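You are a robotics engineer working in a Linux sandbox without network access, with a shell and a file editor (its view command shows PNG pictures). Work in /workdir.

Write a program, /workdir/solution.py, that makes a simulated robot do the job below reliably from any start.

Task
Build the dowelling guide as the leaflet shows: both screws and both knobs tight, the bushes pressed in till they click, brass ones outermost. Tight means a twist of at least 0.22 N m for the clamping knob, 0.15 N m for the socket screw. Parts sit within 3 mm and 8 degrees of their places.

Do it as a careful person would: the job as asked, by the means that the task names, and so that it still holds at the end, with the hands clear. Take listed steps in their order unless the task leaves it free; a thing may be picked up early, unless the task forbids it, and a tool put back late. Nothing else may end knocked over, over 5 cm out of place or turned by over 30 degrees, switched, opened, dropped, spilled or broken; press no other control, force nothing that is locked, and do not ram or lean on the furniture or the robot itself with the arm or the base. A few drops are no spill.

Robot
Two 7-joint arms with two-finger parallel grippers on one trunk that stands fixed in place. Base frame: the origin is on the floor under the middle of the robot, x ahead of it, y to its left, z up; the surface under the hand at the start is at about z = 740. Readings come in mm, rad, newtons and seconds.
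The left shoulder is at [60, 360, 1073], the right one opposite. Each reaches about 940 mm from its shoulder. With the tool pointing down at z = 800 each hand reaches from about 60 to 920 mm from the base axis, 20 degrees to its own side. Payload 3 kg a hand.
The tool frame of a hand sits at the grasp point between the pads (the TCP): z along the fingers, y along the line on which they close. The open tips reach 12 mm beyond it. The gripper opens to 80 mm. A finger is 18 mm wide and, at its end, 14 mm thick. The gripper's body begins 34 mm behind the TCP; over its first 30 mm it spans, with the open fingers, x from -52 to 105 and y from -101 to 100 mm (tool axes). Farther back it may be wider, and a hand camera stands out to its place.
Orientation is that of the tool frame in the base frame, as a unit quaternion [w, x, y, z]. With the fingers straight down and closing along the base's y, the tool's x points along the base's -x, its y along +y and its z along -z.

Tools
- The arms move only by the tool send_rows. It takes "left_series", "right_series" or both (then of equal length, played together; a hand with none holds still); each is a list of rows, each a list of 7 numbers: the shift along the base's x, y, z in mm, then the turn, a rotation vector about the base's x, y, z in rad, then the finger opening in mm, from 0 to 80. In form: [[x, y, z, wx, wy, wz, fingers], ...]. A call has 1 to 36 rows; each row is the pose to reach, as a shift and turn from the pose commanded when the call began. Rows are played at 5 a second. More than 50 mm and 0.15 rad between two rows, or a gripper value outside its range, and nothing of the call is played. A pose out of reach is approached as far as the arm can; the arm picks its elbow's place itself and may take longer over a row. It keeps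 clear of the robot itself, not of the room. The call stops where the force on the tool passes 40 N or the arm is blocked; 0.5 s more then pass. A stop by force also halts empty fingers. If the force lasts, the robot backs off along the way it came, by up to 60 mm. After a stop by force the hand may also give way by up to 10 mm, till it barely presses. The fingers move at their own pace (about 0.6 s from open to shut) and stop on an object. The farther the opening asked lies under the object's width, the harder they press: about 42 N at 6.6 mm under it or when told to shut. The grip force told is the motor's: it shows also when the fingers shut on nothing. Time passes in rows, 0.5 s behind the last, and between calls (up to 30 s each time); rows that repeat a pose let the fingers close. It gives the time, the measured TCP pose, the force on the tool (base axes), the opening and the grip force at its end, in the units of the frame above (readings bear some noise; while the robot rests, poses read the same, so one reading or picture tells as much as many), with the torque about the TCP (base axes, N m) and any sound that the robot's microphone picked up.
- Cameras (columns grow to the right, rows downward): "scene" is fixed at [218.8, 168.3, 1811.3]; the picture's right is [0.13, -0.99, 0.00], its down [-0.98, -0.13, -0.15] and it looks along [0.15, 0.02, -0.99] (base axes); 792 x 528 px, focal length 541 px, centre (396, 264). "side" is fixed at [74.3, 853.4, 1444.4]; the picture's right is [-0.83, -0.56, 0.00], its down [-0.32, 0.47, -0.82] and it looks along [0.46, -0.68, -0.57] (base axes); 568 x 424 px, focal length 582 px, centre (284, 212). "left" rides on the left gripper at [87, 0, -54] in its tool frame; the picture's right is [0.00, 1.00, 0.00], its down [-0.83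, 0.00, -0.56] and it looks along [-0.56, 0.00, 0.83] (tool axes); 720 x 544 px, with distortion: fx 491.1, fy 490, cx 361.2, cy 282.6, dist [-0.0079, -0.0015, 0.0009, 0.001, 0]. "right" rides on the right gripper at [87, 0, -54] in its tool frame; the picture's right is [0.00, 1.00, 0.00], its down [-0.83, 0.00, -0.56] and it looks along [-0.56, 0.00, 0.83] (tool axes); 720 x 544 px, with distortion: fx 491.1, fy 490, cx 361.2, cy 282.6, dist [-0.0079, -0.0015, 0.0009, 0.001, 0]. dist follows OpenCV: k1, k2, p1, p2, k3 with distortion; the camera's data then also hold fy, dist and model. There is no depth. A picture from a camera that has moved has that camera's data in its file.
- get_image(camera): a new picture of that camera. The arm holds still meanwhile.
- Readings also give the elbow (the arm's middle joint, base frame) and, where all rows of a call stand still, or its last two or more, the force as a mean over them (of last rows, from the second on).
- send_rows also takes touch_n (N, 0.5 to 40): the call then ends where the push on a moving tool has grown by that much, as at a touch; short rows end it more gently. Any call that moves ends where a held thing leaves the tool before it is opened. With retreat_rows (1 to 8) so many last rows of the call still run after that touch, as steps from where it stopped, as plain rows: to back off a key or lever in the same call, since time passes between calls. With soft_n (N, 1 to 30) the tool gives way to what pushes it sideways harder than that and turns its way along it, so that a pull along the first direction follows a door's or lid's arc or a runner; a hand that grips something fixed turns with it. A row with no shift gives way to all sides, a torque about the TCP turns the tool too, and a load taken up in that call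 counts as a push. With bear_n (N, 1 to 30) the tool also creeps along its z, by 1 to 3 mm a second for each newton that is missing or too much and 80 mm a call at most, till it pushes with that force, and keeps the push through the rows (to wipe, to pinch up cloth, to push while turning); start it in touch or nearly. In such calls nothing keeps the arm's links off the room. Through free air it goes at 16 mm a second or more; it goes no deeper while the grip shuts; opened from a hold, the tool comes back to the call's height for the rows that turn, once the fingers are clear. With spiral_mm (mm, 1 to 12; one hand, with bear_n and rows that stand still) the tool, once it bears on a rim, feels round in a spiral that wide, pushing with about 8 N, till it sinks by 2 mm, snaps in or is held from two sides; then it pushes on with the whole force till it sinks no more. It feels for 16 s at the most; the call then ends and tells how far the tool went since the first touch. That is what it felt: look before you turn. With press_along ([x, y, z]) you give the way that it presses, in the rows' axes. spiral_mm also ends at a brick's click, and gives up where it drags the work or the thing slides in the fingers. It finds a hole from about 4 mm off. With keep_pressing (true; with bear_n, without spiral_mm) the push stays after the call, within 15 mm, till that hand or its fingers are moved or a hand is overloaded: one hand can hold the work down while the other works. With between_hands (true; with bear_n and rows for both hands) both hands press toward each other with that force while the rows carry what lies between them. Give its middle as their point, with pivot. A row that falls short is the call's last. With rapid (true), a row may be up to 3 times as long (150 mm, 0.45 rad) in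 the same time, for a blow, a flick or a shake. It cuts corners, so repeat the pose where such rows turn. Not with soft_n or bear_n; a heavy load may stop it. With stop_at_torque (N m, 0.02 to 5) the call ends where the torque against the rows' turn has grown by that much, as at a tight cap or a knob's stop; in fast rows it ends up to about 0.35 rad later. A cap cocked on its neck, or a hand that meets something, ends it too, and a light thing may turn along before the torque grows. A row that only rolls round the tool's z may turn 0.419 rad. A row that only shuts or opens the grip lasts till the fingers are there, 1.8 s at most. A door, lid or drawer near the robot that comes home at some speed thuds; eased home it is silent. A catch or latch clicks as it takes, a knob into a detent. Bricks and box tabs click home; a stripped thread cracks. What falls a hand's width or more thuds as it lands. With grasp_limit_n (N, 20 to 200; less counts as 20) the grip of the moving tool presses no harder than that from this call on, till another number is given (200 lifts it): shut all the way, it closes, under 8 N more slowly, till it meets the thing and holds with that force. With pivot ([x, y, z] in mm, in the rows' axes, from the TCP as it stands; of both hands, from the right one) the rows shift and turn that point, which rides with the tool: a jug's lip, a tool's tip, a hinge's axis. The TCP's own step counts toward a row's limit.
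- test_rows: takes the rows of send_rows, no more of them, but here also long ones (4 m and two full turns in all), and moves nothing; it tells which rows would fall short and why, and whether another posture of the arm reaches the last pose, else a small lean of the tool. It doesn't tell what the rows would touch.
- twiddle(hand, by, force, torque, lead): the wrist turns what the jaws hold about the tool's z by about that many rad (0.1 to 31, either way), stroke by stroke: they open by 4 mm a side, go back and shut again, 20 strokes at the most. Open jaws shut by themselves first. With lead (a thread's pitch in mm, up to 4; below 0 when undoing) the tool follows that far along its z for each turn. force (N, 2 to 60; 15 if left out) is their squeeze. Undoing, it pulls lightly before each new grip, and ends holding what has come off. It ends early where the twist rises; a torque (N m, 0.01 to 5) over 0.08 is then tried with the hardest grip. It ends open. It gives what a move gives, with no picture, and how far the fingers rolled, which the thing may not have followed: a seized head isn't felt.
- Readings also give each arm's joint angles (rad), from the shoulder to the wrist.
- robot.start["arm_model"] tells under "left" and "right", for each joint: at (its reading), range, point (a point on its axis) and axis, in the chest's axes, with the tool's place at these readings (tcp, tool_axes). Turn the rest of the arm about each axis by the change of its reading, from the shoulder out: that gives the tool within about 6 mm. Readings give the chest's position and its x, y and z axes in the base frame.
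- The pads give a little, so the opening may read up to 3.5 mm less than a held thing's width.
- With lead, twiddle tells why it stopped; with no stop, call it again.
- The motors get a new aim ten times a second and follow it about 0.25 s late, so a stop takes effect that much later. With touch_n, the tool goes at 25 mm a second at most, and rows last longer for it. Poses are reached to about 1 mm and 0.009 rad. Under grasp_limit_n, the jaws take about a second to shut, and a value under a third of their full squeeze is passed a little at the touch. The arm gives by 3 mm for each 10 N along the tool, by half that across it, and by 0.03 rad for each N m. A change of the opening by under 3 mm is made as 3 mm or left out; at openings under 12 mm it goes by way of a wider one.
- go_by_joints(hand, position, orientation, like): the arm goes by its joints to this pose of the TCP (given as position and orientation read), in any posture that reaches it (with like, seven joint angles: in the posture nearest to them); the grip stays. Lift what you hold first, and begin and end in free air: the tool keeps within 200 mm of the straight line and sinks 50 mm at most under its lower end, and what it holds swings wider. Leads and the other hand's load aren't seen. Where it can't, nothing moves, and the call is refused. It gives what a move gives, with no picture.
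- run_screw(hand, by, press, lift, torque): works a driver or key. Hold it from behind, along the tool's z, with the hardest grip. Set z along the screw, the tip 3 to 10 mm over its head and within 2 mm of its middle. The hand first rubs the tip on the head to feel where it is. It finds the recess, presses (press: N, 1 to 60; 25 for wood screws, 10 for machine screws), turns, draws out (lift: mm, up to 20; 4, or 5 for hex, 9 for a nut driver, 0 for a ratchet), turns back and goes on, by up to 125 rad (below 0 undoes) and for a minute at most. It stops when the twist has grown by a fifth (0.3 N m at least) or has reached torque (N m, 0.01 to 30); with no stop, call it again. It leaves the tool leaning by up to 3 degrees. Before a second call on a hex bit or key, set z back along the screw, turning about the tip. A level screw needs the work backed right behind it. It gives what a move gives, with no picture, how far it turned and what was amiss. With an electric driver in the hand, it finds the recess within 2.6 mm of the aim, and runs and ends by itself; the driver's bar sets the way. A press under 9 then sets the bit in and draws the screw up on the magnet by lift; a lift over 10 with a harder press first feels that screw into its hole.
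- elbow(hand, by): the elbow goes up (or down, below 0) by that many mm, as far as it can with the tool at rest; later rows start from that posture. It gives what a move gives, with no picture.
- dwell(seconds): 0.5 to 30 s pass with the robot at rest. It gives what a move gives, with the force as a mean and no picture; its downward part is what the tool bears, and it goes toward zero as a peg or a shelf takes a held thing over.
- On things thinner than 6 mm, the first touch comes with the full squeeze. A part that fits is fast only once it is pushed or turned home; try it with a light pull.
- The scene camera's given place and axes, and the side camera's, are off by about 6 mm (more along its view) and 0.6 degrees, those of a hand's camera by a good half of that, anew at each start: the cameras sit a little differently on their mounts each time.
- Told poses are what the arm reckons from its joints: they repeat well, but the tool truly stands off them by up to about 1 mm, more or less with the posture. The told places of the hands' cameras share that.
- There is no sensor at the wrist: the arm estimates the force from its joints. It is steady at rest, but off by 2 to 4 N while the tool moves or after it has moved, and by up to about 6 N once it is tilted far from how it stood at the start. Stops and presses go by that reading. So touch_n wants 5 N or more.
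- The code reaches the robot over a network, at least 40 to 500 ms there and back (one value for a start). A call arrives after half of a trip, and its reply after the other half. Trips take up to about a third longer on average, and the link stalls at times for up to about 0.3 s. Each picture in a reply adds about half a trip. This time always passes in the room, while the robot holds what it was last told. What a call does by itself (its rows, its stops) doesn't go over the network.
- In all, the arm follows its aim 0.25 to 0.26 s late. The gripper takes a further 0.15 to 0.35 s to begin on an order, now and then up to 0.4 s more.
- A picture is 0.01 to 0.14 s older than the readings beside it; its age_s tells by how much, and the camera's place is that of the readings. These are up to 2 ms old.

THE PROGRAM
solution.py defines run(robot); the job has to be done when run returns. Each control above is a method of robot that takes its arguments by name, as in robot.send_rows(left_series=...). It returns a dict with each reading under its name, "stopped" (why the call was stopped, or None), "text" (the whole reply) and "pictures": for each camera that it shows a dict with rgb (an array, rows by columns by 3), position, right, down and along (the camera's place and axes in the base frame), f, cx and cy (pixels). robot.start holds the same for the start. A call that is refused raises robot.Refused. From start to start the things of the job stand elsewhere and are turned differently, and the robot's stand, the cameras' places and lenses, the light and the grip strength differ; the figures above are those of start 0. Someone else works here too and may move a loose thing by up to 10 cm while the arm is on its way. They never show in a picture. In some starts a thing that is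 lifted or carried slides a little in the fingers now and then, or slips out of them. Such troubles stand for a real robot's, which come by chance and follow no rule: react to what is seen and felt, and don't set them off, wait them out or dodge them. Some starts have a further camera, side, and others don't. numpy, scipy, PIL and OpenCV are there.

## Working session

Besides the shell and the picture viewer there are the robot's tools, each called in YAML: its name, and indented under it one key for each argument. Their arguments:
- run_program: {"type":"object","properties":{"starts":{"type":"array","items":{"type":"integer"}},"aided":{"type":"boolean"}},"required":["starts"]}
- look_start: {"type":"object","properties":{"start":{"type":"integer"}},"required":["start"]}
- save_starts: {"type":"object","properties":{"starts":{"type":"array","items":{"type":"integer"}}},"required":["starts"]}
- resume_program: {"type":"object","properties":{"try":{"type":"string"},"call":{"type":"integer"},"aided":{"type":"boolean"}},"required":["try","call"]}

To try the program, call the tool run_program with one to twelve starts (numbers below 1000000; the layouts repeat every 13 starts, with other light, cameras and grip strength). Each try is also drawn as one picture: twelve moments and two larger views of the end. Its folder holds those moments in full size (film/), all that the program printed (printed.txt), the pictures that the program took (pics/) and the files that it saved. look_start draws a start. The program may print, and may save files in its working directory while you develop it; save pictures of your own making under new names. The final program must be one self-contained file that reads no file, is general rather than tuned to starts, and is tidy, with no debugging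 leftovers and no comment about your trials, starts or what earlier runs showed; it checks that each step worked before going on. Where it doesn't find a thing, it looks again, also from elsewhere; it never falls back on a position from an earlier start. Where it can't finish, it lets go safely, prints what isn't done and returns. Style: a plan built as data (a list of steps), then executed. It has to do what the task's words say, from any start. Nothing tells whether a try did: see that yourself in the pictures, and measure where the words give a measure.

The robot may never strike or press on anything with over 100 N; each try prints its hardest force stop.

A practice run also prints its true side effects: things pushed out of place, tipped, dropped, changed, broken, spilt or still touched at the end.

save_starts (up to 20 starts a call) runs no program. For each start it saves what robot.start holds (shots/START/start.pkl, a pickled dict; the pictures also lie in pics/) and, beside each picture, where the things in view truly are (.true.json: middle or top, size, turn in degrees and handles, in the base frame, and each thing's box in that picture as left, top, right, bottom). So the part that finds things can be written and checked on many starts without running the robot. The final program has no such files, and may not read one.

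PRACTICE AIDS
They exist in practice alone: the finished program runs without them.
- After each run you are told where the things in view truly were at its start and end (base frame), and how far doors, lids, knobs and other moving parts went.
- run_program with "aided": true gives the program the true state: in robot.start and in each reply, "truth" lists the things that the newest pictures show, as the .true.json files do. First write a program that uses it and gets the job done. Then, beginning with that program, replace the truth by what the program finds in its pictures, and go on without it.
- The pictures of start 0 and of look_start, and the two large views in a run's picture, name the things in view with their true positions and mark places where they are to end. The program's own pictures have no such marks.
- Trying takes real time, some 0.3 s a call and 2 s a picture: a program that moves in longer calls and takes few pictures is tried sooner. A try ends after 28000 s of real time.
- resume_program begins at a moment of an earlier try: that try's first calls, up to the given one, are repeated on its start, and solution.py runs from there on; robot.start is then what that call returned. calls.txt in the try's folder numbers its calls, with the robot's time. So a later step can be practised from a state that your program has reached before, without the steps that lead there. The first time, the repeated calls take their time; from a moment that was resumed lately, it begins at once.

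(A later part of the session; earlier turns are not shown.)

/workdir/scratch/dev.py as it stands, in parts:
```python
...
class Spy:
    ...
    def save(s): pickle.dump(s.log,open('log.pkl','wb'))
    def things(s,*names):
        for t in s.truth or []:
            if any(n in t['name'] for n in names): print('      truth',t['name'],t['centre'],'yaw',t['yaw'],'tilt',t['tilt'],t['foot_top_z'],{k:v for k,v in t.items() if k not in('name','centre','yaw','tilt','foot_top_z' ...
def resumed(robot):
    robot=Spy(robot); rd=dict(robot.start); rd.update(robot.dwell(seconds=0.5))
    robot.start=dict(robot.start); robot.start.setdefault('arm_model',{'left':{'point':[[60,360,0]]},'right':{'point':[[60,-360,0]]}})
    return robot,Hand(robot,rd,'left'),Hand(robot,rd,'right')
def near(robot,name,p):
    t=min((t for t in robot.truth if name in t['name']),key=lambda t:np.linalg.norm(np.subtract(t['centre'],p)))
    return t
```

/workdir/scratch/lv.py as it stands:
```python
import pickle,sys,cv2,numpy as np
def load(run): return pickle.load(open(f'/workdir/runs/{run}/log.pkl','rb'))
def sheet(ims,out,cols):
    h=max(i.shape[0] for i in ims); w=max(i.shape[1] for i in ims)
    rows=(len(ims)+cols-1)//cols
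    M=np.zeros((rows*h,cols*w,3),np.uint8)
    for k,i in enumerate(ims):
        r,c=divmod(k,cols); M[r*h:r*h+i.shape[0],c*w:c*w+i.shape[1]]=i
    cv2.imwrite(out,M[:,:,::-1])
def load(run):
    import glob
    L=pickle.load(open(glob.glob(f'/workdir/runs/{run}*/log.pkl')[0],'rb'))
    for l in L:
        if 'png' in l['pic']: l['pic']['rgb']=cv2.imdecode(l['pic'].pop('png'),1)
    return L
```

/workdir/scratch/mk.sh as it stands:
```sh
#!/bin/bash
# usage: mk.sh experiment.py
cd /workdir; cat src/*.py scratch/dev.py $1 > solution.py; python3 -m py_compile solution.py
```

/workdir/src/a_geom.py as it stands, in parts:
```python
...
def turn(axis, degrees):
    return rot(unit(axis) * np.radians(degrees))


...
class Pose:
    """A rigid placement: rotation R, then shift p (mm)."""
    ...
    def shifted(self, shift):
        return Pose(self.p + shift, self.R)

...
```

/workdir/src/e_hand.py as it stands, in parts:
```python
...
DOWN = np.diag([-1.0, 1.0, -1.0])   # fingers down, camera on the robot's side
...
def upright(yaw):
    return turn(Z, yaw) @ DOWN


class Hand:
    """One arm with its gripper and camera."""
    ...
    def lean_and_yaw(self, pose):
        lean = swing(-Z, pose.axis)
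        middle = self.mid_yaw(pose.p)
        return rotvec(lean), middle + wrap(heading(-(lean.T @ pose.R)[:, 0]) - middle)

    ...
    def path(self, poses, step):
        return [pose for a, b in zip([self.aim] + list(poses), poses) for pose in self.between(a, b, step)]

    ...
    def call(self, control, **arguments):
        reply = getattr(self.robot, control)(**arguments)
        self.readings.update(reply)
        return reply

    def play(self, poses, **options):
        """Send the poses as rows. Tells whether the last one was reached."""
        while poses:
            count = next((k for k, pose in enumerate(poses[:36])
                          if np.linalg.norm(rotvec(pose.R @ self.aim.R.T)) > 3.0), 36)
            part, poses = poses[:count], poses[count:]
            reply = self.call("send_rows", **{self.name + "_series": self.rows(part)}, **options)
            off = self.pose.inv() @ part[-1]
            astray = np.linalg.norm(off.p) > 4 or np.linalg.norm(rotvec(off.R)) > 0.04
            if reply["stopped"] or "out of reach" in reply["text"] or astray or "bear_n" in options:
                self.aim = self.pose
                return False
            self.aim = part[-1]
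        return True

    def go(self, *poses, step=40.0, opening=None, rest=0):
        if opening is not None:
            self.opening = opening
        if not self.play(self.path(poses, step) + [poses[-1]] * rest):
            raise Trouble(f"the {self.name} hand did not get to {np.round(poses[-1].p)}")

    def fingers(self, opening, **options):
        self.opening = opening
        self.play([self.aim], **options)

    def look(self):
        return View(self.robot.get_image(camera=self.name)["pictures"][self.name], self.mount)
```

View /workdir/scratch/m1.png

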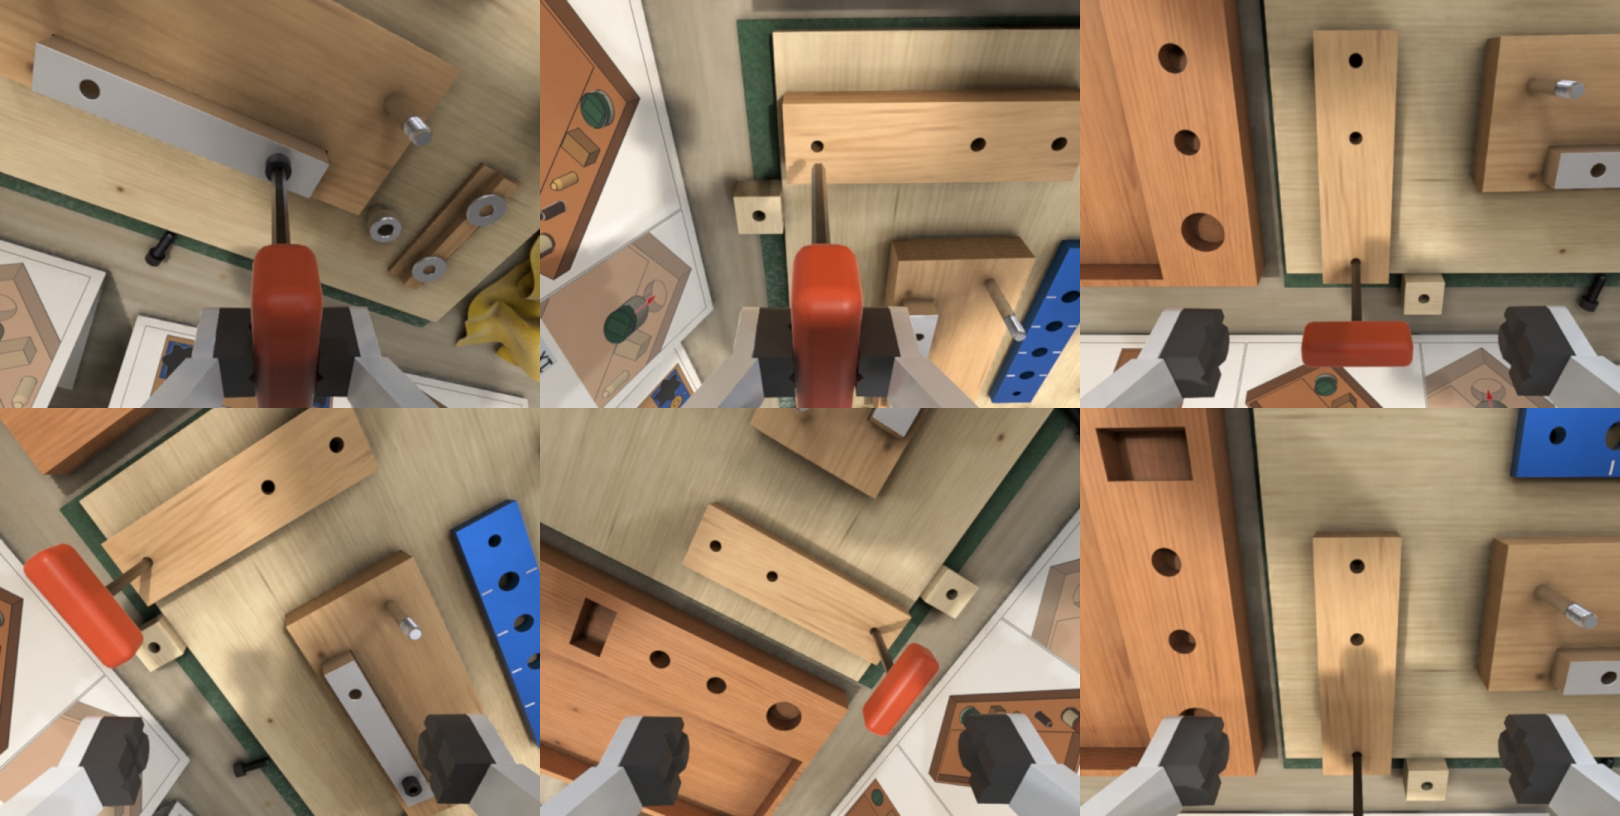

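```bash
cd /workdir; cat > scratch/x5.py <<'E'
def run(robot):
    T0=time.time()
    robot=Spy(robot); rd=dict(robot.start)
    L,R=Hand(robot,rd,'left'),Hand(robot,rd,'right')
    def lower(H,t,touch=6,step=4):
        H.play(H.path([t],step),touch_n=touch)
    def pick(H,g,op,name):
        robot.tag=name
        H.go(Pose([g.p[0],g.p[1],890],g.R),g.shifted(45*Z),opening=op); H.look(); H.go(g,step=15,rest=1); H.fingers(0); H.go(Pose([g.p[0],g.p[1],890],g.R),step=30); H.look()
    def show(H,O):
        robot.tag='side'
        H.go(Pose([400,0,930],DOWN),rest=1)
        Rr=turn(Z,90*H.side)@turn(Y,-50)@DOWN
        O.go(Pose(np.array([400,0,915])-Rr@(np.array([87,0,-54])+175*np.array([-.562,0,.827])+[0,0,0]),Rr).shifted(-H.side*60*Y),rest=1); O.look()
        O.go(Pose([420,-H.side*330,980],upright(90*H.side)))
    def put(H,t,above,op,name):
        H.go(Pose([t.p[0],t.p[1],890],t.R),t.shifted((above+3)*Z),rest=1); H.look(); lower(H,t.shifted(-2*Z)); H.fingers(op); H.go(Pose([t.p[0],t.p[1],890],t.R),step=30); H.look()
        s=near(robot,name,t.p); print('=>',name,s['centre'],s['yaw'],s['tilt'],s['foot_top_z'],round(time.time()-T0))
    try:
        R.go(Pose([400,-380,1000],DOWN))
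        pick(L,Pose([345,270,774],upright(-38)),44,'spacer'); put(L,Pose([461,201,800],upright(-90)),46,40,'spacer')
        L.go(Pose([420,330,980],upright(-90)))
        pick(R,Pose([620,-22,766],upright(0)),44,'spacer') if False else None
        pick(L,Pose([382,115,765],upright(-90)),54,'plate'); put(L,Pose([461,115,813],upright(-90)),24,50,'plate') if False else None
    except Trouble as e: print(e)
E
cat > scratch/x5.py <<'E'
def run(robot):
    T0=time.time()
    robot=Spy(robot); rd=dict(robot.start)
    L,R=Hand(robot,rd,'left'),Hand(robot,rd,'right')
    def lower(H,t,touch=6,step=4):
        H.play(H.path([t],step),touch_n=touch)
    def pick(H,g,op,name):
        robot.tag=name
        H.go(Pose([g.p[0],g.p[1],900],g.R),g.shifted(45*Z),opening=op); H.look(); H.go(g,step=15,rest=1); H.fingers(0); H.go(Pose([g.p[0],g.p[1],900],g.R),step=30); H.look()
    def show(H,O):
        robot.tag='side'
        H.go(Pose([430,60,930],DOWN),rest=1)
        Rr=turn(Z,90*H.side)@turn(Y,-50)@DOWN
        O.go(Pose(np.array([430,60,905])-Rr@(np.array([87,0,-54])+240*np.array([-.562,0,.827])),Rr),rest=1); O.look()
        O.go(Pose([420,-H.side*330,980],upright(90*H.side)))
    def put(H,t,above,op,name):
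        H.go(Pose([t.p[0],t.p[1],900],t.R),t.shifted((above+3)*Z),rest=1); H.look(); lower(H,t.shifted(-2*Z))
        if op is None: return
        H.fingers(op); H.go(Pose([t.p[0],t.p[1],900],t.R),step=30); H.look()
        s=near(robot,name,t.p); print('=>',name,s['centre'],s['yaw'],s['tilt'],s['foot_top_z'],round(time.time()-T0))
    try:
        R.go(Pose([400,-380,1000],DOWN))
        pick(L,Pose([345,270,774],upright(-38)),44,'spacer'); put(L,Pose([461,201,800],upright(-90)),46,40,'spacer')
        Rg=turn(X,-22)@turn(Y,-0)@upright(-90)
        g=Pose([620,-22,754],Rg); g=g.shifted(-g.axis*13)
        robot.tag='spacer'
        L.go(Pose([600,60,930],Rg),g.shifted(-g.axis*60),opening=42); L.go(g,step=15,rest=1); L.fingers(0); L.go(g.shifted(-g.axis*60),Pose([560,80,900],Rg)); L.look()
        t=Pose([461,29,789],Rg); t=t.shifted(-t.axis*13); put(L,t,46,40,'spacer')
        pick(L,Pose([382,115,765],upright(-90)),54,'plate'); put(L,Pose([461,115,813],upright(-90)),24,50,'plate')
        for x,y in ((492,201),(548,29)):
            pick(L,Pose([x,300,776],upright(0)),34,'washer'); put(L,Pose([461,y,822.5],upright(-90)),12,32,'washer')
        pick(L,Pose([423,313,779],upright(9)),54,'knob'); show(L,R)
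        put(L,Pose([461,201,849],upright(-30)),3,None,'knob'); L.look(); robot.things('knob')
        pick_time=time.time()
        L.call('twiddle',hand='left',by=12,force=15,torque=0.4,lead=1.25); L.aim=L.pose; L.opening=L.width; L.look(); robot.things('knob','spacer'); print(time.time()-pick_time)
    except Trouble as e: print(e)
    robot.save()
E
scratch/mk.sh scratch/x5.py
```

```text
(no output)
```

run_program:
  starts: [0]
  aided: true

```text
start 0: the program ran to its end; ended at 24 s after 15 calls; force stops 1, the hardest at 40 N; side effects: none; picture: runs/010_start0/film.png
truly, at the start (base frame, mm): dowelling guide base middle [481.0, 115.0, 788.0], turned -90.0 degrees; aluminium stop bar middle [576.0, 126.0, 761.0], turned -86.0 degrees; blue guide plate middle [382.0, 115.0, 757.0], turned -90.0 degrees; spacer block middle [345.0, 270.0, 763.0], turned -128.0 degrees; wide washer middle [492.0, 300.0, 767.0], turned -90.0 degrees; spacer block middle [620.0, -22.0, 754.0], turned 90.0 degrees; wide washer middle [548.0, 300.0, 767.0], turned -90.0 degrees; clamping knob middle [423.0, 313.0, 765.0], turned 9.0 degrees; socket screw middle [627.0, 123.0, 746.0], turned 168.0 degrees; clamping knob middle [286.0, 197.0, 765.0], turned -164.0 degrees; socket screw middle [332.0, -100.0, 757.0], turned -105.0 degrees; brass bush middle [265.0, 75.0, 753.0], turned -3.0 degrees; steel bush middle [263.0, -12.0, 753.0], turned 12.0 degrees; steel bush middle [530.0, 249.0, 762.0], turned 71.0 degrees; brass bush middle [324.0, -6.0, 762.0], turned -56.0 degrees; t-handle hex key middle [582.0, -75.0, 810.0], turned -90.0 degrees
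truly, at the end (base frame, mm): dowelling guide base middle [481.0, 115.0, 788.0], turned -90.0 degrees; aluminium stop bar middle [576.0, 126.0, 761.0], turned -86.0 degrees; blue guide plate middle [382.0, 115.0, 757.0], turned -90.0 degrees; spacer block middle [461.0, 200.0, 789.0], turned 180.0 degrees; wide washer middle [492.0, 300.0, 767.0], turned -90.0 degrees; spacer block middle [620.0, -22.0, 754.0], turned 90.0 degrees; wide washer middle [548.0, 300.0, 767.0], turned -90.0 degrees; clamping knob middle [423.0, 313.0, 765.0], turned 9.0 degrees; socket screw middle [627.0, 123.0, 746.0], turned 168.0 degrees; clamping knob middle [286.0, 197.0, 765.0], turned -164.0 degrees; socket screw middle [332.0, -100.0, 757.0], turned -105.0 degrees; brass bush middle [265.0, 75.0, 753.0], turned -3.0 degrees; steel bush middle [263.0, -12.0, 753.0], turned 12.0 degrees; steel bush middle [530.0, 249.0, 762.0], turned 71.0 degrees; brass bush middle [324.0, -6.0, 762.0], turned -56.0 degrees; t-handle hex key middle [582.0, -75.0, 810.0], turned -90.0 degrees
   #1 2.6 send_ro r  p[400.0, -380.1, 999.4] F[-0.3, -1.5, 1.3] T[0.23, -0.06, -0.17] w80.0/0.0 
   #2 5.5 send_ro l  p[344.1, 269.6, 819.4] F[-1.7, -0.4, -0.4] T[-0.05, -0.05, -0.03] w44.0/0.1 
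   #3 pic 0 left spacer
   #4 7.1 send_ro l  p[344.4, 270.1, 774.2] F[0.1, -0.2, -0.4] T[-0.05, 0.16, 0.1] w44.0/0.1 
   #5 8.9 send_ro l  p[344.9, 270.1, 774.2] F[-0.1, -0.1, -1.0] T[-0.03, 0.08, 0.0] w29.4/42.6 
   #6 10.7 send_ro l  p[344.1, 269.9, 899.4] F[-0.3, 0.3, -0.4] T[-0.09, 0.07, -0.17] w29.4/41.9 
   #7 pic 1 left spacer
   #8 13.6 send_ro l  p[460.1, 200.7, 848.2] F[0.2, 0.0, -0.6] T[0.04, 0.11, -0.03] w29.4/41.7 
   #9 pic 2 left spacer
   #10 17.2 send_ro l {'touch_n': 6} p[460.7, 201.2, 800.1] F[0.1, -0.9, -1.3] T[0.01, 0.22, 0.13] w29.4/41.7 ["stopped in row 13 (left hand): the force on the tool changed by as much as was asked; the commanded pose now lies on the row's line, as far along as the tool got"]
   #11 18.3 send_ro l  p[460.6, 201.2, 800.1] F[0.1, -0.8, -1.5] T[0.02, 0.2, 0.15] w39.5/0.1 
   #12 19.7 send_ro l  p[460.9, 200.2, 900.2] F[-0.9, 0.0, -0.7] T[-0.09, 0.0, -0.23] w39.5/0.1 
   #13 pic 3 left spacer
=> spacer [461.0, 200.0, 789.0] 180.0 0 [778.0, 800.0] 25
   #14 22.5 send_ro l  p[620.3, 4.9, 822.6] F[-1.1, 0.5, -0.4] T[-0.11, 0.03, 0.01] w42.6/0.0 
   #15 24.2 send_ro l  p[620.4, -17.0, 773.7] F[-0.6, -0.6, -0.7] T[-0.01, -0.01, -0.04] w42.6/0.0 ['stops so far: 1, the hardest at 40 N', 'stopped in row 5 (left hand): the force on the tool passed its limit at 40 N (the readings are from after the stop); the commanded pose is now the measured one']
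the left hand did not get to [620. -17. 766.]
```

```bash
cd /workdir; grep "=>\|touch_n\|/4\|did not" runs/010_start0/printed.txt | grep -v "^   #[0-9]* [0-9.]* send_ro l  p\[[0-9., ]*[89][0-9][0-9]\.[0-9]\]" | cut -c1-170 | head -40
```

```text
   #5 8.9 send_ro l  p[344.9, 270.1, 774.2] F[-0.1, -0.1, -1.0] T[-0.03, 0.08, 0.0] w29.4/42.6 
   #10 17.2 send_ro l {'touch_n': 6} p[460.7, 201.2, 800.1] F[0.1, -0.9, -1.3] T[0.01, 0.22, 0.13] w29.4/41.7 ["stopped in row 13 (left hand): the force on the tool chang
=> spacer [461.0, 200.0, 789.0] 180.0 0 [778.0, 800.0] 25
the left hand did not get to [620. -17. 766.]
```

```bash
cd /workdir; python3 - <<'E'
s=open('scratch/x5.py').read()
a=s.index("        Rg=turn(X,-22)"); b=s.index("        pick(L,Pose([382,115,765]")
s=s[:a]+"        pick(L,Pose([620,-22,767],upright(0)),42,'spacer'); put(L,Pose([461,29,802],upright(-90)),46,40,'spacer')\n"+s[b:]
s=s.replace("[g.p[0],g.p[1],900]","[g.p[0],g.p[1],910]")
open('scratch/x5.py','w').write(s)
E
scratch/mk.sh scratch/x5.py
```

```text
(no output)
```

run_program:
  starts: [0]
  aided: true

```text
start 0: the program ran to its end; ended at 148 s after 77 calls; force stops 0; side effects: none; picture: runs/011_start0/film.png
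truly, at the start (base frame, mm): dowelling guide base middle [481.0, 115.0, 788.0], turned -90.0 degrees; aluminium stop bar middle [576.0, 126.0, 761.0], turned -86.0 degrees; blue guide plate middle [382.0, 115.0, 757.0], turned -90.0 degrees; spacer block middle [345.0, 270.0, 763.0], turned -128.0 degrees; wide washer middle [492.0, 300.0, 767.0], turned -90.0 degrees; spacer block middle [620.0, -22.0, 754.0], turned 90.0 degrees; wide washer middle [548.0, 300.0, 767.0], turned -90.0 degrees; clamping knob middle [423.0, 313.0, 765.0], turned 9.0 degrees; socket screw middle [627.0, 123.0, 746.0], turned 168.0 degrees; clamping knob middle [286.0, 197.0, 765.0], turned -164.0 degrees; socket screw middle [332.0, -100.0, 757.0], turned -105.0 degrees; brass bush middle [265.0, 75.0, 753.0], turned -3.0 degrees; steel bush middle [263.0, -12.0, 753.0], turned 12.0 degrees; steel bush middle [530.0, 249.0, 762.0], turned 71.0 degrees; brass bush middle [324.0, -6.0, 762.0], turned -56.0 degrees; t-handle hex key middle [582.0, -75.0, 810.0], turned -90.0 degrees
truly, at the end (base frame, mm): dowelling guide base middle [481.0, 116.0, 788.0], turned -90.0 degrees; aluminium stop bar middle [576.0, 126.0, 761.0], turned -86.0 degrees; blue guide plate middle [461.0, 115.0, 805.0], turned -90.0 degrees; spacer block middle [461.0, 202.0, 789.0], turned 176.0 degrees; wide washer middle [461.0, 202.0, 811.0], turned 180.0 degrees; spacer block middle [461.0, 29.0, 789.0], turned 1.0 degrees; wide washer middle [461.0, 29.0, 811.0], turned 180.0 degrees; clamping knob middle [461.0, 202.0, 830.0], turned 1.0 degrees; socket screw middle [627.0, 123.0, 746.0], turned 168.0 degrees; clamping knob middle [286.0, 197.0, 765.0], turned -164.0 degrees; socket screw middle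 [332.0, -100.0, 757.0], turned -105.0 degrees; brass bush middle [265.0, 75.0, 753.0], turned -3.0 degrees; steel bush middle [263.0, -12.0, 753.0], turned 12.0 degrees; steel bush middle [530.0, 249.0, 762.0], turned 71.0 degrees; brass bush middle [324.0, -6.0, 762.0], turned -56.0 degrees; parts board middle [440.0, 115.0, 747.0], turned -90.0 degrees
, 300.1, 910.4] F[0.7, 0.0, -0.1] T[-0.03, 0.15, -0.19] w22.7/42.3 
   #55 pic 17 left washer
   #56 78.3 send_ro l  p[460.5, 28.8, 837.2] F[0.8, 0.8, -0.3] T[-0.11, 0.07, -0.06] w22.7/42.6 
   #57 pic 18 left washer
   #58 80.4 send_ro l {'touch_n': 6} p[461.1, 28.7, 822.4] F[0.4, -0.8, 0.0] T[0.03, 0.06, 0.01] w22.7/41.9 ["stopped in row 5 (left hand): the force on the tool changed by as much as was asked; the commanded pose now lies on the row's line, as far along as the tool got"]
   #59 81.9 send_ro l  p[461.1, 28.7, 822.5] F[0.5, -0.9, 0.0] T[0.02, 0.13, 0.01] w31.7/0.1 
   #60 83.2 send_ro l  p[460.6, 29.1, 899.5] F[0.2, 0.2, -0.9] T[-0.09, 0.09, -0.13] w31.7/0.1 
   #61 pic 19 left washer
=> washer [461.0, 28.0, 811.0] 180.0 0 [810.0, 812.0] 133
   #62 87.2 send_ro l  p[422.6, 313.3, 824.2] F[-0.7, -0.5, -0.2] T[0.02, -0.07, 0.02] w53.8/0.1 
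   #63 pic 20 left knob
   #64 88.9 send_ro l  p[422.7, 312.8, 778.5] F[-1.3, -0.3, -0.3] T[-0.15, 0.0, 0.0] w53.8/0.2 
   #65 90.3 send_ro l  p[422.8, 312.8, 778.6] F[-1.1, -0.3, -0.1] T[-0.14, 0.01, -0.03] w36.3/42.2 
   #66 92.0 send_ro l  p[422.7, 312.6, 909.8] F[0.1, 0.3, -1.5] T[-0.08, 0.05, -0.19] w36.3/41.7 
   #67 pic 21 left knob
   #68 94.4 send_ro l  p[429.5, 59.8, 929.8] F[-0.1, 0.3, -0.5] T[-0.03, 0.12, -0.05] w36.3/41.5 
   #69 98.1 send_ro r  p[429.5, -81.3, 960.7] F[-2.3, -1.8, -1.6] T[0.28, -0.12, -0.27] w80.0/0.1 
   #70 pic 22 right side
   #71 100.5 send_ro r  p[420.1, -330.1, 979.8] F[-0.3, -0.6, 0.2] T[0.04, 0.09, -0.14] w80.0/0.0 
   #72 102.5 send_ro l  p[460.8, 200.7, 854.8] F[0.2, -0.3, -0.7] T[-0.12, 0.18, -0.03] w36.3/42.9 
   #73 pic 23 left side
   #74 103.8 send_ro l {'touch_n': 6} p[460.5, 201.3, 846.2] F[-0.6, 0.7, -4.4] T[-0.09, -0.07, 0.13] w36.3/41.8 
   #75 pic 24 left side
      truth clamping knob [461.0, 201.0, 832.0] yaw -30.0 tilt 0 [819.0, 845.0] 
      truth clamping knob [286.0, 197.0, 765.0] yaw -164.0 tilt 0 [752.0, 778.0] 
   #76 148.2 twiddle l {'by': 12, 'force': 15, 'torque': 0.4, 'lead': 1.25} p[461.7, 201.9, 842.9] F[0.0, 0.8, -0.4] T[-0.21, 0.07, -0.15] w55.8/0.2 ['fingers rolled: 12.008', 'strokes: 5']
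   #77 pic 25 left side
      truth spacer block [461.0, 202.0, 789.0] yaw 176.0 tilt 0 [778.0, 800.0] 
      truth spacer block [461.0, 29.0, 789.0] yaw 1.0 tilt 0 [778.0, 800.0] 
      truth clamping knob [461.0, 202.0, 830.0] yaw 1.0 tilt 0 [817.0, 843.0] 
      truth clamping knob [286.0, 197.0, 765.0] yaw -164.0 tilt 0 [752.0, 778.0] 
93.41306757926941
```

```bash
cd /workdir; grep "=>" runs/011_start0/printed.txt; grep touch_n runs/011_start0/printed.txt | cut -c1-130; python3 - <<'E'
exec(open('/workdir/scratch/v0.py').read())
L=load('011')
ims=[L[i]['pic']['rgb'][184:,160:560] for i in (2,10,12,14,21,23,25)]
im=L[22]['pic']['rgb']; ims.append(cv2.resize((255*(im[215:335,295:428]/255.)**0.6).astype(np.uint8),None,fx=3,fy=3,interpolation=cv2.INTER_CUBIC))
sheet(ims,'scratch/m1.png',4)
E
```

```text
=> spacer [461.0, 201.0, 789.0] 176.0 0 [778.0, 800.0] 22
=> spacer [462.0, 29.0, 789.0] 1.0 0 [778.0, 800.0] 45
=> plate [461.0, 114.0, 805.0] -90.0 0 [800.0, 810.0] 68
=> washer [461.0, 201.0, 811.0] 180.0 0 [810.0, 812.0] 100
=> washer [461.0, 28.0, 811.0] 180.0 0 [810.0, 812.0] 133
   #10 15.3 send_ro l {'touch_n': 6} p[460.3, 200.9, 844.6] F[-0.6, -0.1, 1.6] T[-0.04, 0.07, 0.01] w29.4/42.5 ["stopped in row 3 
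   #22 32.3 send_ro l {'touch_n': 6} p[461.7, 29.1, 832.5] F[-0.4, 0.5, -1.7] T[-0.08, -0.01, -0.17] w29.4/41.6 ["stopped in row 6
   #34 46.5 send_ro l {'touch_n': 6} p[461.4, 114.5, 813.4] F[0.4, -0.2, -2.1] T[0.02, 0.12, 0.06] w39.8/42.0 ["stopped in row 8 (
   #46 63.3 send_ro l {'touch_n': 6} p[460.8, 201.8, 822.3] F[-0.8, -1.1, 0.6] T[0.02, 0.07, -0.05] w22.7/42.0 ["stopped in row 5 
   #58 80.4 send_ro l {'touch_n': 6} p[461.1, 28.7, 822.4] F[0.4, -0.8, 0.0] T[0.03, 0.06, 0.01] w22.7/41.9 ["stopped in row 5 (le
   #74 103.8 send_ro l {'touch_n': 6} p[460.5, 201.3, 846.2] F[-0.6, 0.7, -4.4] T[-0.09, -0.07, 0.13] w36.3/41.8 
```

View /workdir/scratch/m1.png

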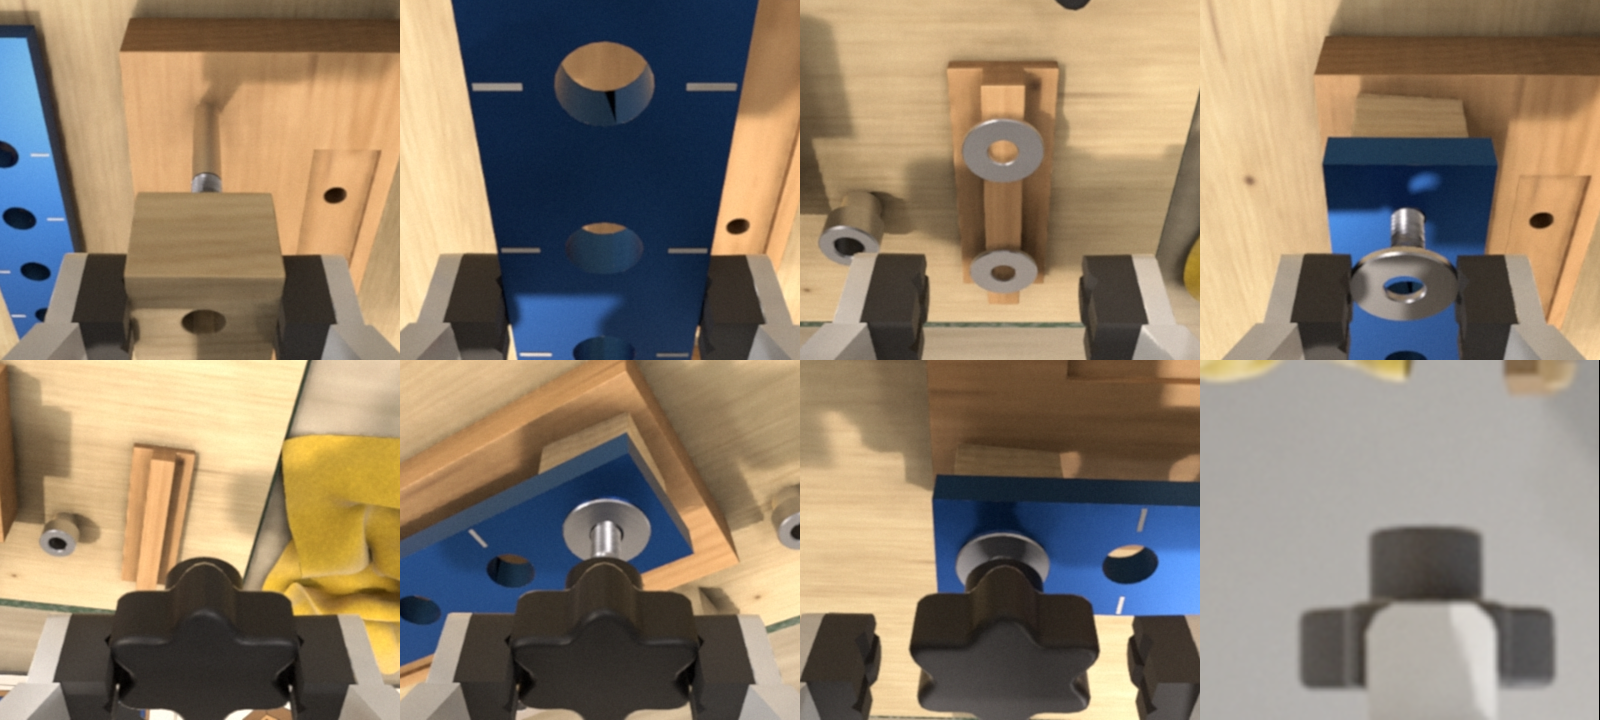

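```bash
cd /workdir; cat > scratch/x6.py <<'E'
def run(robot):
    T0=time.time()
    robot,L,R=resumed(robot)
    def rep(name,p):
        L.look(); s=near(robot,name,p); b=near(robot,'base',[480,115,788]); sp=near(robot,'spacer',[461,201,789])
        print('=>',name,s['centre'],s['yaw'],s['tilt'],s['foot_top_z'],'base',b['centre'],b['yaw'],'spacer',sp['yaw'],'hand',round(L.lean_and_yaw(L.pose)[1],1),round(time.time()-T0))
    def roll(p,y0,y1,dz,n): return [Pose(p+dz*k/n*Z,upright(y0+(y1-y0)*k/n)) for k in range(1,n+1)]
    try:
        p=np.array([461.5,201.8,844.]); hi=61
        L.go(Pose(p,upright(hi)),opening=50)
        for k in range(8):
            L.fingers(0)
            rows=[[0,0,float(-0.83*i/11),0,0,float(-np.radians(240)*i/11),0] for i in range(1,12)]
            r=L.call('send_rows',left_series=rows,stop_at_torque=0.25)
            if r['stopped']:
                L.aim=L.pose; rep('knob',p); break
            p=p-0.83*Z; L.aim=Pose(p,upright(hi-240)); L.fingers(50)
            L.call('send_rows',left_series=[[0,0,0,0,0,float(np.radians(240)*i/11),50] for i in range(1,12)]); L.aim=Pose(p,upright(hi)); rep('knob',p)
        for tq in (0.3,0.45,0.6):
            y=L.lean_and_yaw(L.pose)[1]
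            L.fingers(50); y2=y+60*np.floor((40-y)/60); L.go(Pose(L.aim.p,upright(y2))); L.fingers(0); rep('knob',p)
            L.play(roll(L.aim.p,y2,y2-60,0,30),stop_at_torque=tq); rep('knob',p)
        L.fingers(50); L.go(L.aim.shifted(60*Z))
        g=Pose([530,249,775.5],upright(-45))
        L.go(Pose([530,249,900],g.R),g.shifted(45*Z),opening=32); L.go(g,step=15,rest=1); L.fingers(0); L.go(Pose([530,249,900],g.R),step=30); L.look()
        robot.tag='side'
        L.go(Pose([430,60,930],DOWN),rest=1)
        Rr=turn(Z,90)@turn(Y,-50)@DOWN
        R.go(Pose(np.array([430,60,910])-Rr@(np.array([87,0,-54])+240*np.array([-.562,0,.827])),Rr),rest=1); R.look()
        R.go(Pose([420,-330,980],upright(90)))
        b=np.array(near(robot,'plate',[461,115,805])['centre']); print(b)
        t=Pose([b[0],b[1]+18,810+23.5],upright(-90))
        L.go(t.shifted(50*Z),t.shifted(3*Z),rest=1); rep('bush',t.p)
        L.play(L.path([t.shifted(-12*Z)],3),touch_n=6); rep('bush',t.p)
        L.play([L.aim]*10,bear_n=15); rep('bush',t.p)
        L.play([L.aim]*10,bear_n=30); rep('bush',t.p)
        L.fingers(30); L.go(L.aim.shifted(15*Z)); L.fingers(0)
        L.play(L.path([Pose([t.p[0],t.p[1],810+9+12-12],t.R)],2),touch_n=38); rep('bush',t.p)
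        L.go(L.aim.shifted(60*Z)); rep('bush',t.p)
    except Trouble as e: print(e)
    robot.save()
E
scratch/mk.sh scratch/x6.py
```

```text
(no output)
```

resume_program:
  try: "011_start0"
  call: 77
  aided: true

```text
start 0: the program ran to its end; ended at 251 s after 58 calls; force stops 1, the hardest at 88 N; side effects: none; picture: runs/012_start0/film.png
truly, at the start (base frame, mm): dowelling guide base middle [481.0, 115.0, 788.0], turned -90.0 degrees; aluminium stop bar middle [576.0, 126.0, 761.0], turned -86.0 degrees; blue guide plate middle [382.0, 115.0, 757.0], turned -90.0 degrees; spacer block middle [345.0, 270.0, 763.0], turned -128.0 degrees; wide washer middle [492.0, 300.0, 767.0], turned -90.0 degrees; spacer block middle [620.0, -22.0, 754.0], turned 90.0 degrees; wide washer middle [548.0, 300.0, 767.0], turned -90.0 degrees; clamping knob middle [423.0, 313.0, 765.0], turned 9.0 degrees; socket screw middle [627.0, 123.0, 746.0], turned 168.0 degrees; clamping knob middle [286.0, 197.0, 765.0], turned -164.0 degrees; socket screw middle [332.0, -100.0, 757.0], turned -105.0 degrees; brass bush middle [265.0, 75.0, 753.0], turned -3.0 degrees; steel bush middle [263.0, -12.0, 753.0], turned 12.0 degrees; steel bush middle [530.0, 249.0, 762.0], turned 71.0 degrees; brass bush middle [324.0, -6.0, 762.0], turned -56.0 degrees; t-handle hex key middle [582.0, -75.0, 810.0], turned -90.0 degrees
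truly, at the end (base frame, mm): dowelling guide base middle [413.0, 128.0, 788.0], turned -137.0 degrees; aluminium stop bar middle [576.0, 126.0, 761.0], turned -86.0 degrees; blue guide plate middle [399.0, 143.0, 805.0], turned -137.0 degrees; spacer block middle [462.0, 202.0, 789.0], turned 129.0 degrees; wide washer middle [463.0, 201.0, 811.0], turned 131.0 degrees; spacer block middle [336.0, 84.0, 789.0], turned -46.0 degrees; wide washer middle [337.0, 84.0, 811.0], turned 130.0 degrees; clamping knob middle [462.0, 201.0, 825.0], turned -132.0 degrees; socket screw middle [627.0, 123.0, 746.0], turned 168.0 degrees; clamping knob middle [286.0, 197.0, 765.0], turned -164.0 degrees; socket screw middle [332.0, -100.0, 757.0], turned -105.0 degrees; brass bush middle [265.0, 75.0, 753.0], turned -3.0 degrees; steel bush middle [263.0, -12.0, 753.0], turned 12.0 degrees; steel bush middle [530.0, 249.0, 762.0], turned 71.0 degrees; brass bush middle [324.0, -6.0, 762.0], turned -56.0 degrees; washer rest middle [520.0, 300.0, 759.0], turned 0.0 degrees
36.5/42.1 ['stopped in row 4 (left hand): the torque grew by the amount asked; the commanded pose is now the measured one']
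   #42 pic 8 left 
=> knob [462.0, 201.0, 825.0] -80.0 0 [812.0, 838.0] base [477.0, 114.0, 788.0] -93.0 spacer 173.0 hand -19.9 150
   #43 225.0 send_ro l  p[461.4, 201.7, 839.5] F[-0.5, -1.2, -0.7] T[0.13, 0.21, -0.06] w50.4/0.0 
   #44 225.8 send_ro l  p[461.4, 201.7, 839.6] F[-0.2, -1.1, -0.7] T[0.13, 0.22, -0.05] w50.4/0.1 
   #45 227.5 send_ro l  p[461.4, 201.7, 839.6] F[0.7, -1.1, -0.5] T[0.25, 0.14, 0.02] w36.5/41.6 
   #46 pic 9 left 
=> knob [462.0, 201.0, 825.0] -80.0 0 [812.0, 838.0] base [477.0, 114.0, 788.0] -93.0 spacer 173.0 hand -19.3 159
   #47 228.9 send_ro l {'stop_at_torque': 0.45} p[461.6, 201.7, 839.6] F[-0.6, 2.2, 0.5] T[-0.65, 0.16, -0.14] w36.5/41.7 ['stopped in row 3 (left hand): the torque grew by the amount asked; the commanded pose is now the measured one']
   #48 pic 10 left 
=> knob [462.0, 201.0, 825.0] -82.0 0 [812.0, 838.0] base [477.0, 114.0, 788.0] -93.0 spacer 173.0 hand -21.2 165
   #49 230.3 send_ro l  p[461.5, 201.7, 839.6] F[0.2, 0.7, -1.7] T[-0.22, 0.12, 0.02] w50.4/0.0 
   #50 232.6 send_ro l  p[461.5, 201.8, 839.4] F[-0.6, -0.7, -1.1] T[0.05, 0.03, -0.04] w50.4/0.0 
   #51 234.3 send_ro l  p[461.6, 201.6, 839.5] F[-0.4, -1.4, -1.4] T[0.12, 0.08, -0.15] w36.5/41.6 
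   #52 pic 11 left 
=> knob [462.0, 202.0, 825.0] -81.0 0 [812.0, 838.0] base [477.0, 115.0, 788.0] -93.0 spacer 173.0 hand 39.3 176
   #53 244.9 send_ro l {'stop_at_torque': 0.6} p[462.0, 201.7, 839.5] F[0.3, -0.9, -0.6] T[0.05, -0.12, -0.12] w36.5/41.4 ['stopped in row 27 (left hand): the torque grew by the amount asked; the commanded pose is now the measured one']
   #54 pic 12 left 
=> knob [462.0, 201.0, 825.0] -132.0 0 [812.0, 838.0] base [413.0, 128.0, 788.0] -137.0 spacer 129.0 hand -12.2 222
   #55 246.9 send_ro l  p[462.1, 201.7, 839.5] F[1.0, -0.1, -0.6] T[-0.05, 0.24, 0.04] w50.4/0.1 
   #56 247.9 send_ro l  p[461.9, 201.2, 899.0] F[0.7, 0.0, -2.1] T[-0.03, 0.18, -0.12] w50.4/0.1 
   #57 250.1 send_ro l  p[530.2, 248.4, 820.3] F[-0.4, 0.0, -0.9] T[-0.03, 0.05, -0.03] w32.3/0.1 
   #58 251.2 send_ro l  p[531.2, 248.8, 803.5] F[-1.2, 1.3, 0.9] T[-0.31, 0.33, -0.12] w32.3/0.0 ['stops so far: 1, the hardest at 88 N', 'stopped in row 3 (left hand): the force on the tool passed its limit at 88 N (the readings are from after the stop); the commanded pose is now the measured one']
the left hand did not get to [530. 249. 776.]
```

```bash
cd /workdir; grep "=>\|torque\|_n'\|did not\|rror" runs/012_start0/printed.txt | sed 's/the commanded pose.*//' | cut -c1-250
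```

```text
   #5 161.6 send_ro l {'stop_at_torque': 0.25} p[461.6, 201.9, 843.1] F[-0.7, 0.1, -0.1] T[-0.07, 0.05, -0.05] w36.5/41.9 
=> knob [461.0, 202.0, 829.0] 121.0 0 [816.0, 842.0] base [481.0, 115.0, 788.0] -90.0 spacer 176.0 hand 61.6 21
   #10 170.6 send_ro l {'stop_at_torque': 0.25} p[461.6, 201.9, 842.9] F[-0.9, 1.5, -0.6] T[0.23, 0.16, -0.11] w36.5/42.0 
=> knob [461.0, 202.0, 828.0] -119.0 0 [815.0, 841.0] base [481.0, 115.0, 788.0] -90.0 spacer 176.0 hand 61.7 38
   #15 181.0 send_ro l {'stop_at_torque': 0.25} p[461.1, 201.9, 841.9] F[-1.1, 0.9, -0.3] T[-0.07, 0.13, 0.0] w36.5/42.1 
=> knob [461.0, 202.0, 828.0] 1.0 0 [815.0, 841.0] base [481.0, 116.0, 788.0] -90.0 spacer 176.0 hand 61.6 60
   #20 189.9 send_ro l {'stop_at_torque': 0.25} p[462.1, 201.8, 840.7] F[-0.9, 0.8, -0.7] T[-0.28, 0.14, 0.03] w36.5/42.3 
=> knob [462.0, 202.0, 827.0] 121.0 0 [814.0, 840.0] base [481.0, 116.0, 788.0] -90.0 spacer 175.0 hand 61.6 77
   #25 199.7 send_ro l {'stop_at_torque': 0.25} p[461.8, 201.4, 840.0] F[-0.7, -0.8, -0.9] T[0.18, 0.01, -0.09] w36.5/41.9 
=> knob [461.0, 201.0, 826.0] -120.0 0 [813.0, 839.0] base [481.0, 115.0, 788.0] -90.0 spacer 176.0 hand 61.7 99
   #30 210.2 send_ro l {'stop_at_torque': 0.25} p[461.5, 202.3, 839.7] F[-1.9, 1.2, -0.2] T[-0.01, 0.01, -0.11] w36.5/42.1 
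=> knob [462.0, 202.0, 825.0] 0.0 0 [812.0, 838.0] base [481.0, 116.0, 788.0] -91.0 spacer 175.0 hand 61.4 123
   #35 217.9 send_ro l {'stop_at_torque': 0.25} p[461.4, 201.5, 839.5] F[-1.9, -1.6, 0.2] T[0.23, -0.02, -0.06] w36.5/41.5 ['stopped in row 5 (left hand): the torque grew by the amount asked; 
=> knob [462.0, 201.0, 825.0] -75.0 0 [812.0, 838.0] base [477.0, 114.0, 788.0] -93.0 spacer 173.0 hand -14.7 135
=> knob [462.0, 201.0, 825.0] -75.0 0 [812.0, 838.0] base [477.0, 114.0, 788.0] -93.0 spacer 173.0 hand -14.7 143
   #41 223.5 send_ro l {'stop_at_torque': 0.3} p[461.4, 201.7, 839.5] F[-0.3, -1.5, -0.5] T[0.31, 0.22, -0.3] w36.5/42.1 ['stopped in row 4 (left hand): the torque grew by the amount asked; 
=> knob [462.0, 201.0, 825.0] -80.0 0 [812.0, 838.0] base [477.0, 114.0, 788.0] -93.0 spacer 173.0 hand -19.9 150
=> knob [462.0, 201.0, 825.0] -80.0 0 [812.0, 838.0] base [477.0, 114.0, 788.0] -93.0 spacer 173.0 hand -19.3 159
   #47 228.9 send_ro l {'stop_at_torque': 0.45} p[461.6, 201.7, 839.6] F[-0.6, 2.2, 0.5] T[-0.65, 0.16, -0.14] w36.5/41.7 ['stopped in row 3 (left hand): the torque grew by the amount asked; 
=> knob [462.0, 201.0, 825.0] -82.0 0 [812.0, 838.0] base [477.0, 114.0, 788.0] -93.0 spacer 173.0 hand -21.2 165
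=> knob [462.0, 202.0, 825.0] -81.0 0 [812.0, 838.0] base [477.0, 115.0, 788.0] -93.0 spacer 173.0 hand 39.3 176
   #53 244.9 send_ro l {'stop_at_torque': 0.6} p[462.0, 201.7, 839.5] F[0.3, -0.9, -0.6] T[0.05, -0.12, -0.12] w36.5/41.4 ['stopped in row 27 (left hand): the torque grew by the amount asked; 
=> knob [462.0, 201.0, 825.0] -132.0 0 [812.0, 838.0] base [413.0, 128.0, 788.0] -137.0 spacer 129.0 hand -12.2 222
the left hand did not get to [530. 249. 776.]
```

```bash
cd /workdir; python3 - <<'E'
s=open('scratch/x6.py').read()
a=s.index("        p=np.array([461.5"); b=s.index("        L.fingers(50); L.go(L.aim.shifted(60*Z))")
s=s[:a]+"""        L.opening=0; p=L.aim.p
        for tq in (0.5,0.7):
            y2=L.lean_and_yaw(L.pose)[1]
            L.play(roll(L.aim.p,y2,y2-30,0,15),stop_at_torque=tq,bear_n=18); rep('knob',p)
"""+s[b:]
s=s.replace("t=Pose([b[0],b[1]+18,810+23.5],upright(-90))","t=Pose([b[0]+0.9,b[1]+18,810+23.5],upright(-93))")
open('scratch/x6.py','w').write(s)
E
scratch/mk.sh scratch/x6.py; sed -n '128,130p' runs/012_start0/calls.txt
```

```text
128 234.3 s send_rows
129 234.4 s get_image
130 244.9 s send_rows
```

resume_program:
  try: "012_start0"
  call: 129
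  aided: true

```text
start 0: the program ran to its end; ended at 246 s after 9 calls; force stops 1, the hardest at 78 N; side effects: none; picture: runs/013_start0/film.png
truly, at the start (base frame, mm): dowelling guide base middle [481.0, 115.0, 788.0], turned -90.0 degrees; aluminium stop bar middle [576.0, 126.0, 761.0], turned -86.0 degrees; blue guide plate middle [382.0, 115.0, 757.0], turned -90.0 degrees; spacer block middle [345.0, 270.0, 763.0], turned -128.0 degrees; wide washer middle [492.0, 300.0, 767.0], turned -90.0 degrees; spacer block middle [620.0, -22.0, 754.0], turned 90.0 degrees; wide washer middle [548.0, 300.0, 767.0], turned -90.0 degrees; clamping knob middle [423.0, 313.0, 765.0], turned 9.0 degrees; socket screw middle [627.0, 123.0, 746.0], turned 168.0 degrees; clamping knob middle [286.0, 197.0, 765.0], turned -164.0 degrees; socket screw middle [332.0, -100.0, 757.0], turned -105.0 degrees; brass bush middle [265.0, 75.0, 753.0], turned -3.0 degrees; steel bush middle [263.0, -12.0, 753.0], turned 12.0 degrees; steel bush middle [530.0, 249.0, 762.0], turned 71.0 degrees; brass bush middle [324.0, -6.0, 762.0], turned -56.0 degrees; t-handle hex key middle [582.0, -75.0, 810.0], turned -90.0 degrees
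truly, at the end (base frame, mm): dowelling guide base middle [477.0, 115.0, 788.0], turned -93.0 degrees; aluminium stop bar middle [576.0, 126.0, 761.0], turned -86.0 degrees; blue guide plate middle [457.0, 115.0, 805.0], turned -93.0 degrees; spacer block middle [461.0, 202.0, 789.0], turned 173.0 degrees; wide washer middle [462.0, 202.0, 811.0], turned 176.0 degrees; spacer block middle [453.0, 30.0, 789.0], turned -2.0 degrees; wide washer middle [453.0, 30.0, 811.0], turned 174.0 degrees; clamping knob middle [462.0, 202.0, 825.0], turned -87.0 degrees; socket screw middle [627.0, 123.0, 746.0], turned 168.0 degrees; clamping knob middle [286.0, 197.0, 765.0], turned -164.0 degrees; socket screw middle [332.0, -100.0, 757.0], turned -105.0 degrees; brass bush middle [265.0, 75.0, 753.0], turned -3.0 degrees; steel bush middle [263.0, -12.0, 753.0], turned 12.0 degrees; steel bush middle [530.0, 249.0, 762.0], turned 71.0 degrees; brass bush middle [324.0, -6.0, 762.0], turned -56.0 degrees; washer rest middle [520.0, 300.0, 759.0], turned 0.0 degrees
   #1 235.6 dwell l {'seconds': 0.5} p[461.7, 201.8, 839.5] F[-0.5, -1.3, -1.8] T[0.23, 0.06, -0.11] w36.5/41.7 
   #1 235.6 dwell r {'seconds': 0.5} p[419.8, -330.3, 980.2] F[-0.7, -0.5, 0.2] T[0.11, -0.02, -0.08] w80.0/0.1 
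   #2 236.9 send_ro l {'stop_at_torque': 0.5, 'bear_n': 18} p[461.5, 201.8, 839.5] F[1.0, -1.5, -1.3] T[0.22, -0.01, -0.13] w36.5/41.0 ['stopped in row 3 (left hand): the torque grew by the amount asked; the commanded pose is now the measured one']
   #3 pic 0 left 
=> knob [462.0, 202.0, 825.0] -84.0 0 [812.0, 838.0] base [477.0, 115.0, 788.0] -93.0 spacer 173.0 hand 36.1 10
   #4 238.7 send_ro l {'stop_at_torque': 0.7, 'bear_n': 18} p[461.6, 201.8, 839.4] F[1.6, -0.3, -1.1] T[0.25, 0.17, -0.04] w36.5/42.4 ['stopped in row 3 (left hand): the torque grew by the amount asked; the commanded pose is now the measured one']
   #5 pic 1 left 
=> knob [462.0, 202.0, 825.0] -87.0 0 [812.0, 838.0] base [477.0, 115.0, 788.0] -93.0 spacer 173.0 hand 32.6 17
   #6 240.1 send_ro l  p[461.6, 201.8, 839.3] F[0.9, 0.4, -1.0] T[-0.16, 0.22, -0.08] w50.4/0.2 
   #7 241.2 send_ro l  p[461.4, 201.8, 899.0] F[0.4, 0.9, -1.7] T[-0.18, 0.1, -0.13] w50.4/0.0 
   #8 244.4 send_ro l  p[530.8, 249.0, 820.5] F[0.9, 0.6, -0.6] T[-0.09, 0.24, 0.09] w32.3/0.0 
   #9 245.6 send_ro l  p[531.4, 249.1, 803.4] F[-0.6, -0.1, -0.7] T[-0.07, -0.02, 0.03] w32.3/0.0 ['stops so far: 1, the hardest at 78 N', 'stopped in row 3 (left hand): the force on the tool passed its limit at 78 N (the readings are from after the stop); the commanded pose is now the measured one']
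the left hand did not get to [530. 249. 776.]
```

```bash
cd /workdir; grep "=>\|torque\|_n'\|did not\|rror" runs/013_start0/printed.txt | sed 's/the commanded pose[^;\x27"]*//' | cut -c1-330 | head -8
```

```text
   #2 236.9 send_ro l {'stop_at_torque': 0.5, 'bear_n': 18} p[461.5, 201.8, 839.5] F[1.0, -1.5, -1.3] T[0.22, -0.01, -0.13] w36.5/41.0 ['stopped in row 3 (left hand): the torque grew by the amount asked; ']
=> knob [462.0, 202.0, 825.0] -84.0 0 [812.0, 838.0] base [477.0, 115.0, 788.0] -93.0 spacer 173.0 hand 36.1 10
   #4 238.7 send_ro l {'stop_at_torque': 0.7, 'bear_n': 18} p[461.6, 201.8, 839.4] F[1.6, -0.3, -1.1] T[0.25, 0.17, -0.04] w36.5/42.4 ['stopped in row 3 (left hand): the torque grew by the amount asked; ']
=> knob [462.0, 202.0, 825.0] -87.0 0 [812.0, 838.0] base [477.0, 115.0, 788.0] -93.0 spacer 173.0 hand 32.6 17
the left hand did not get to [530. 249. 776.]
```

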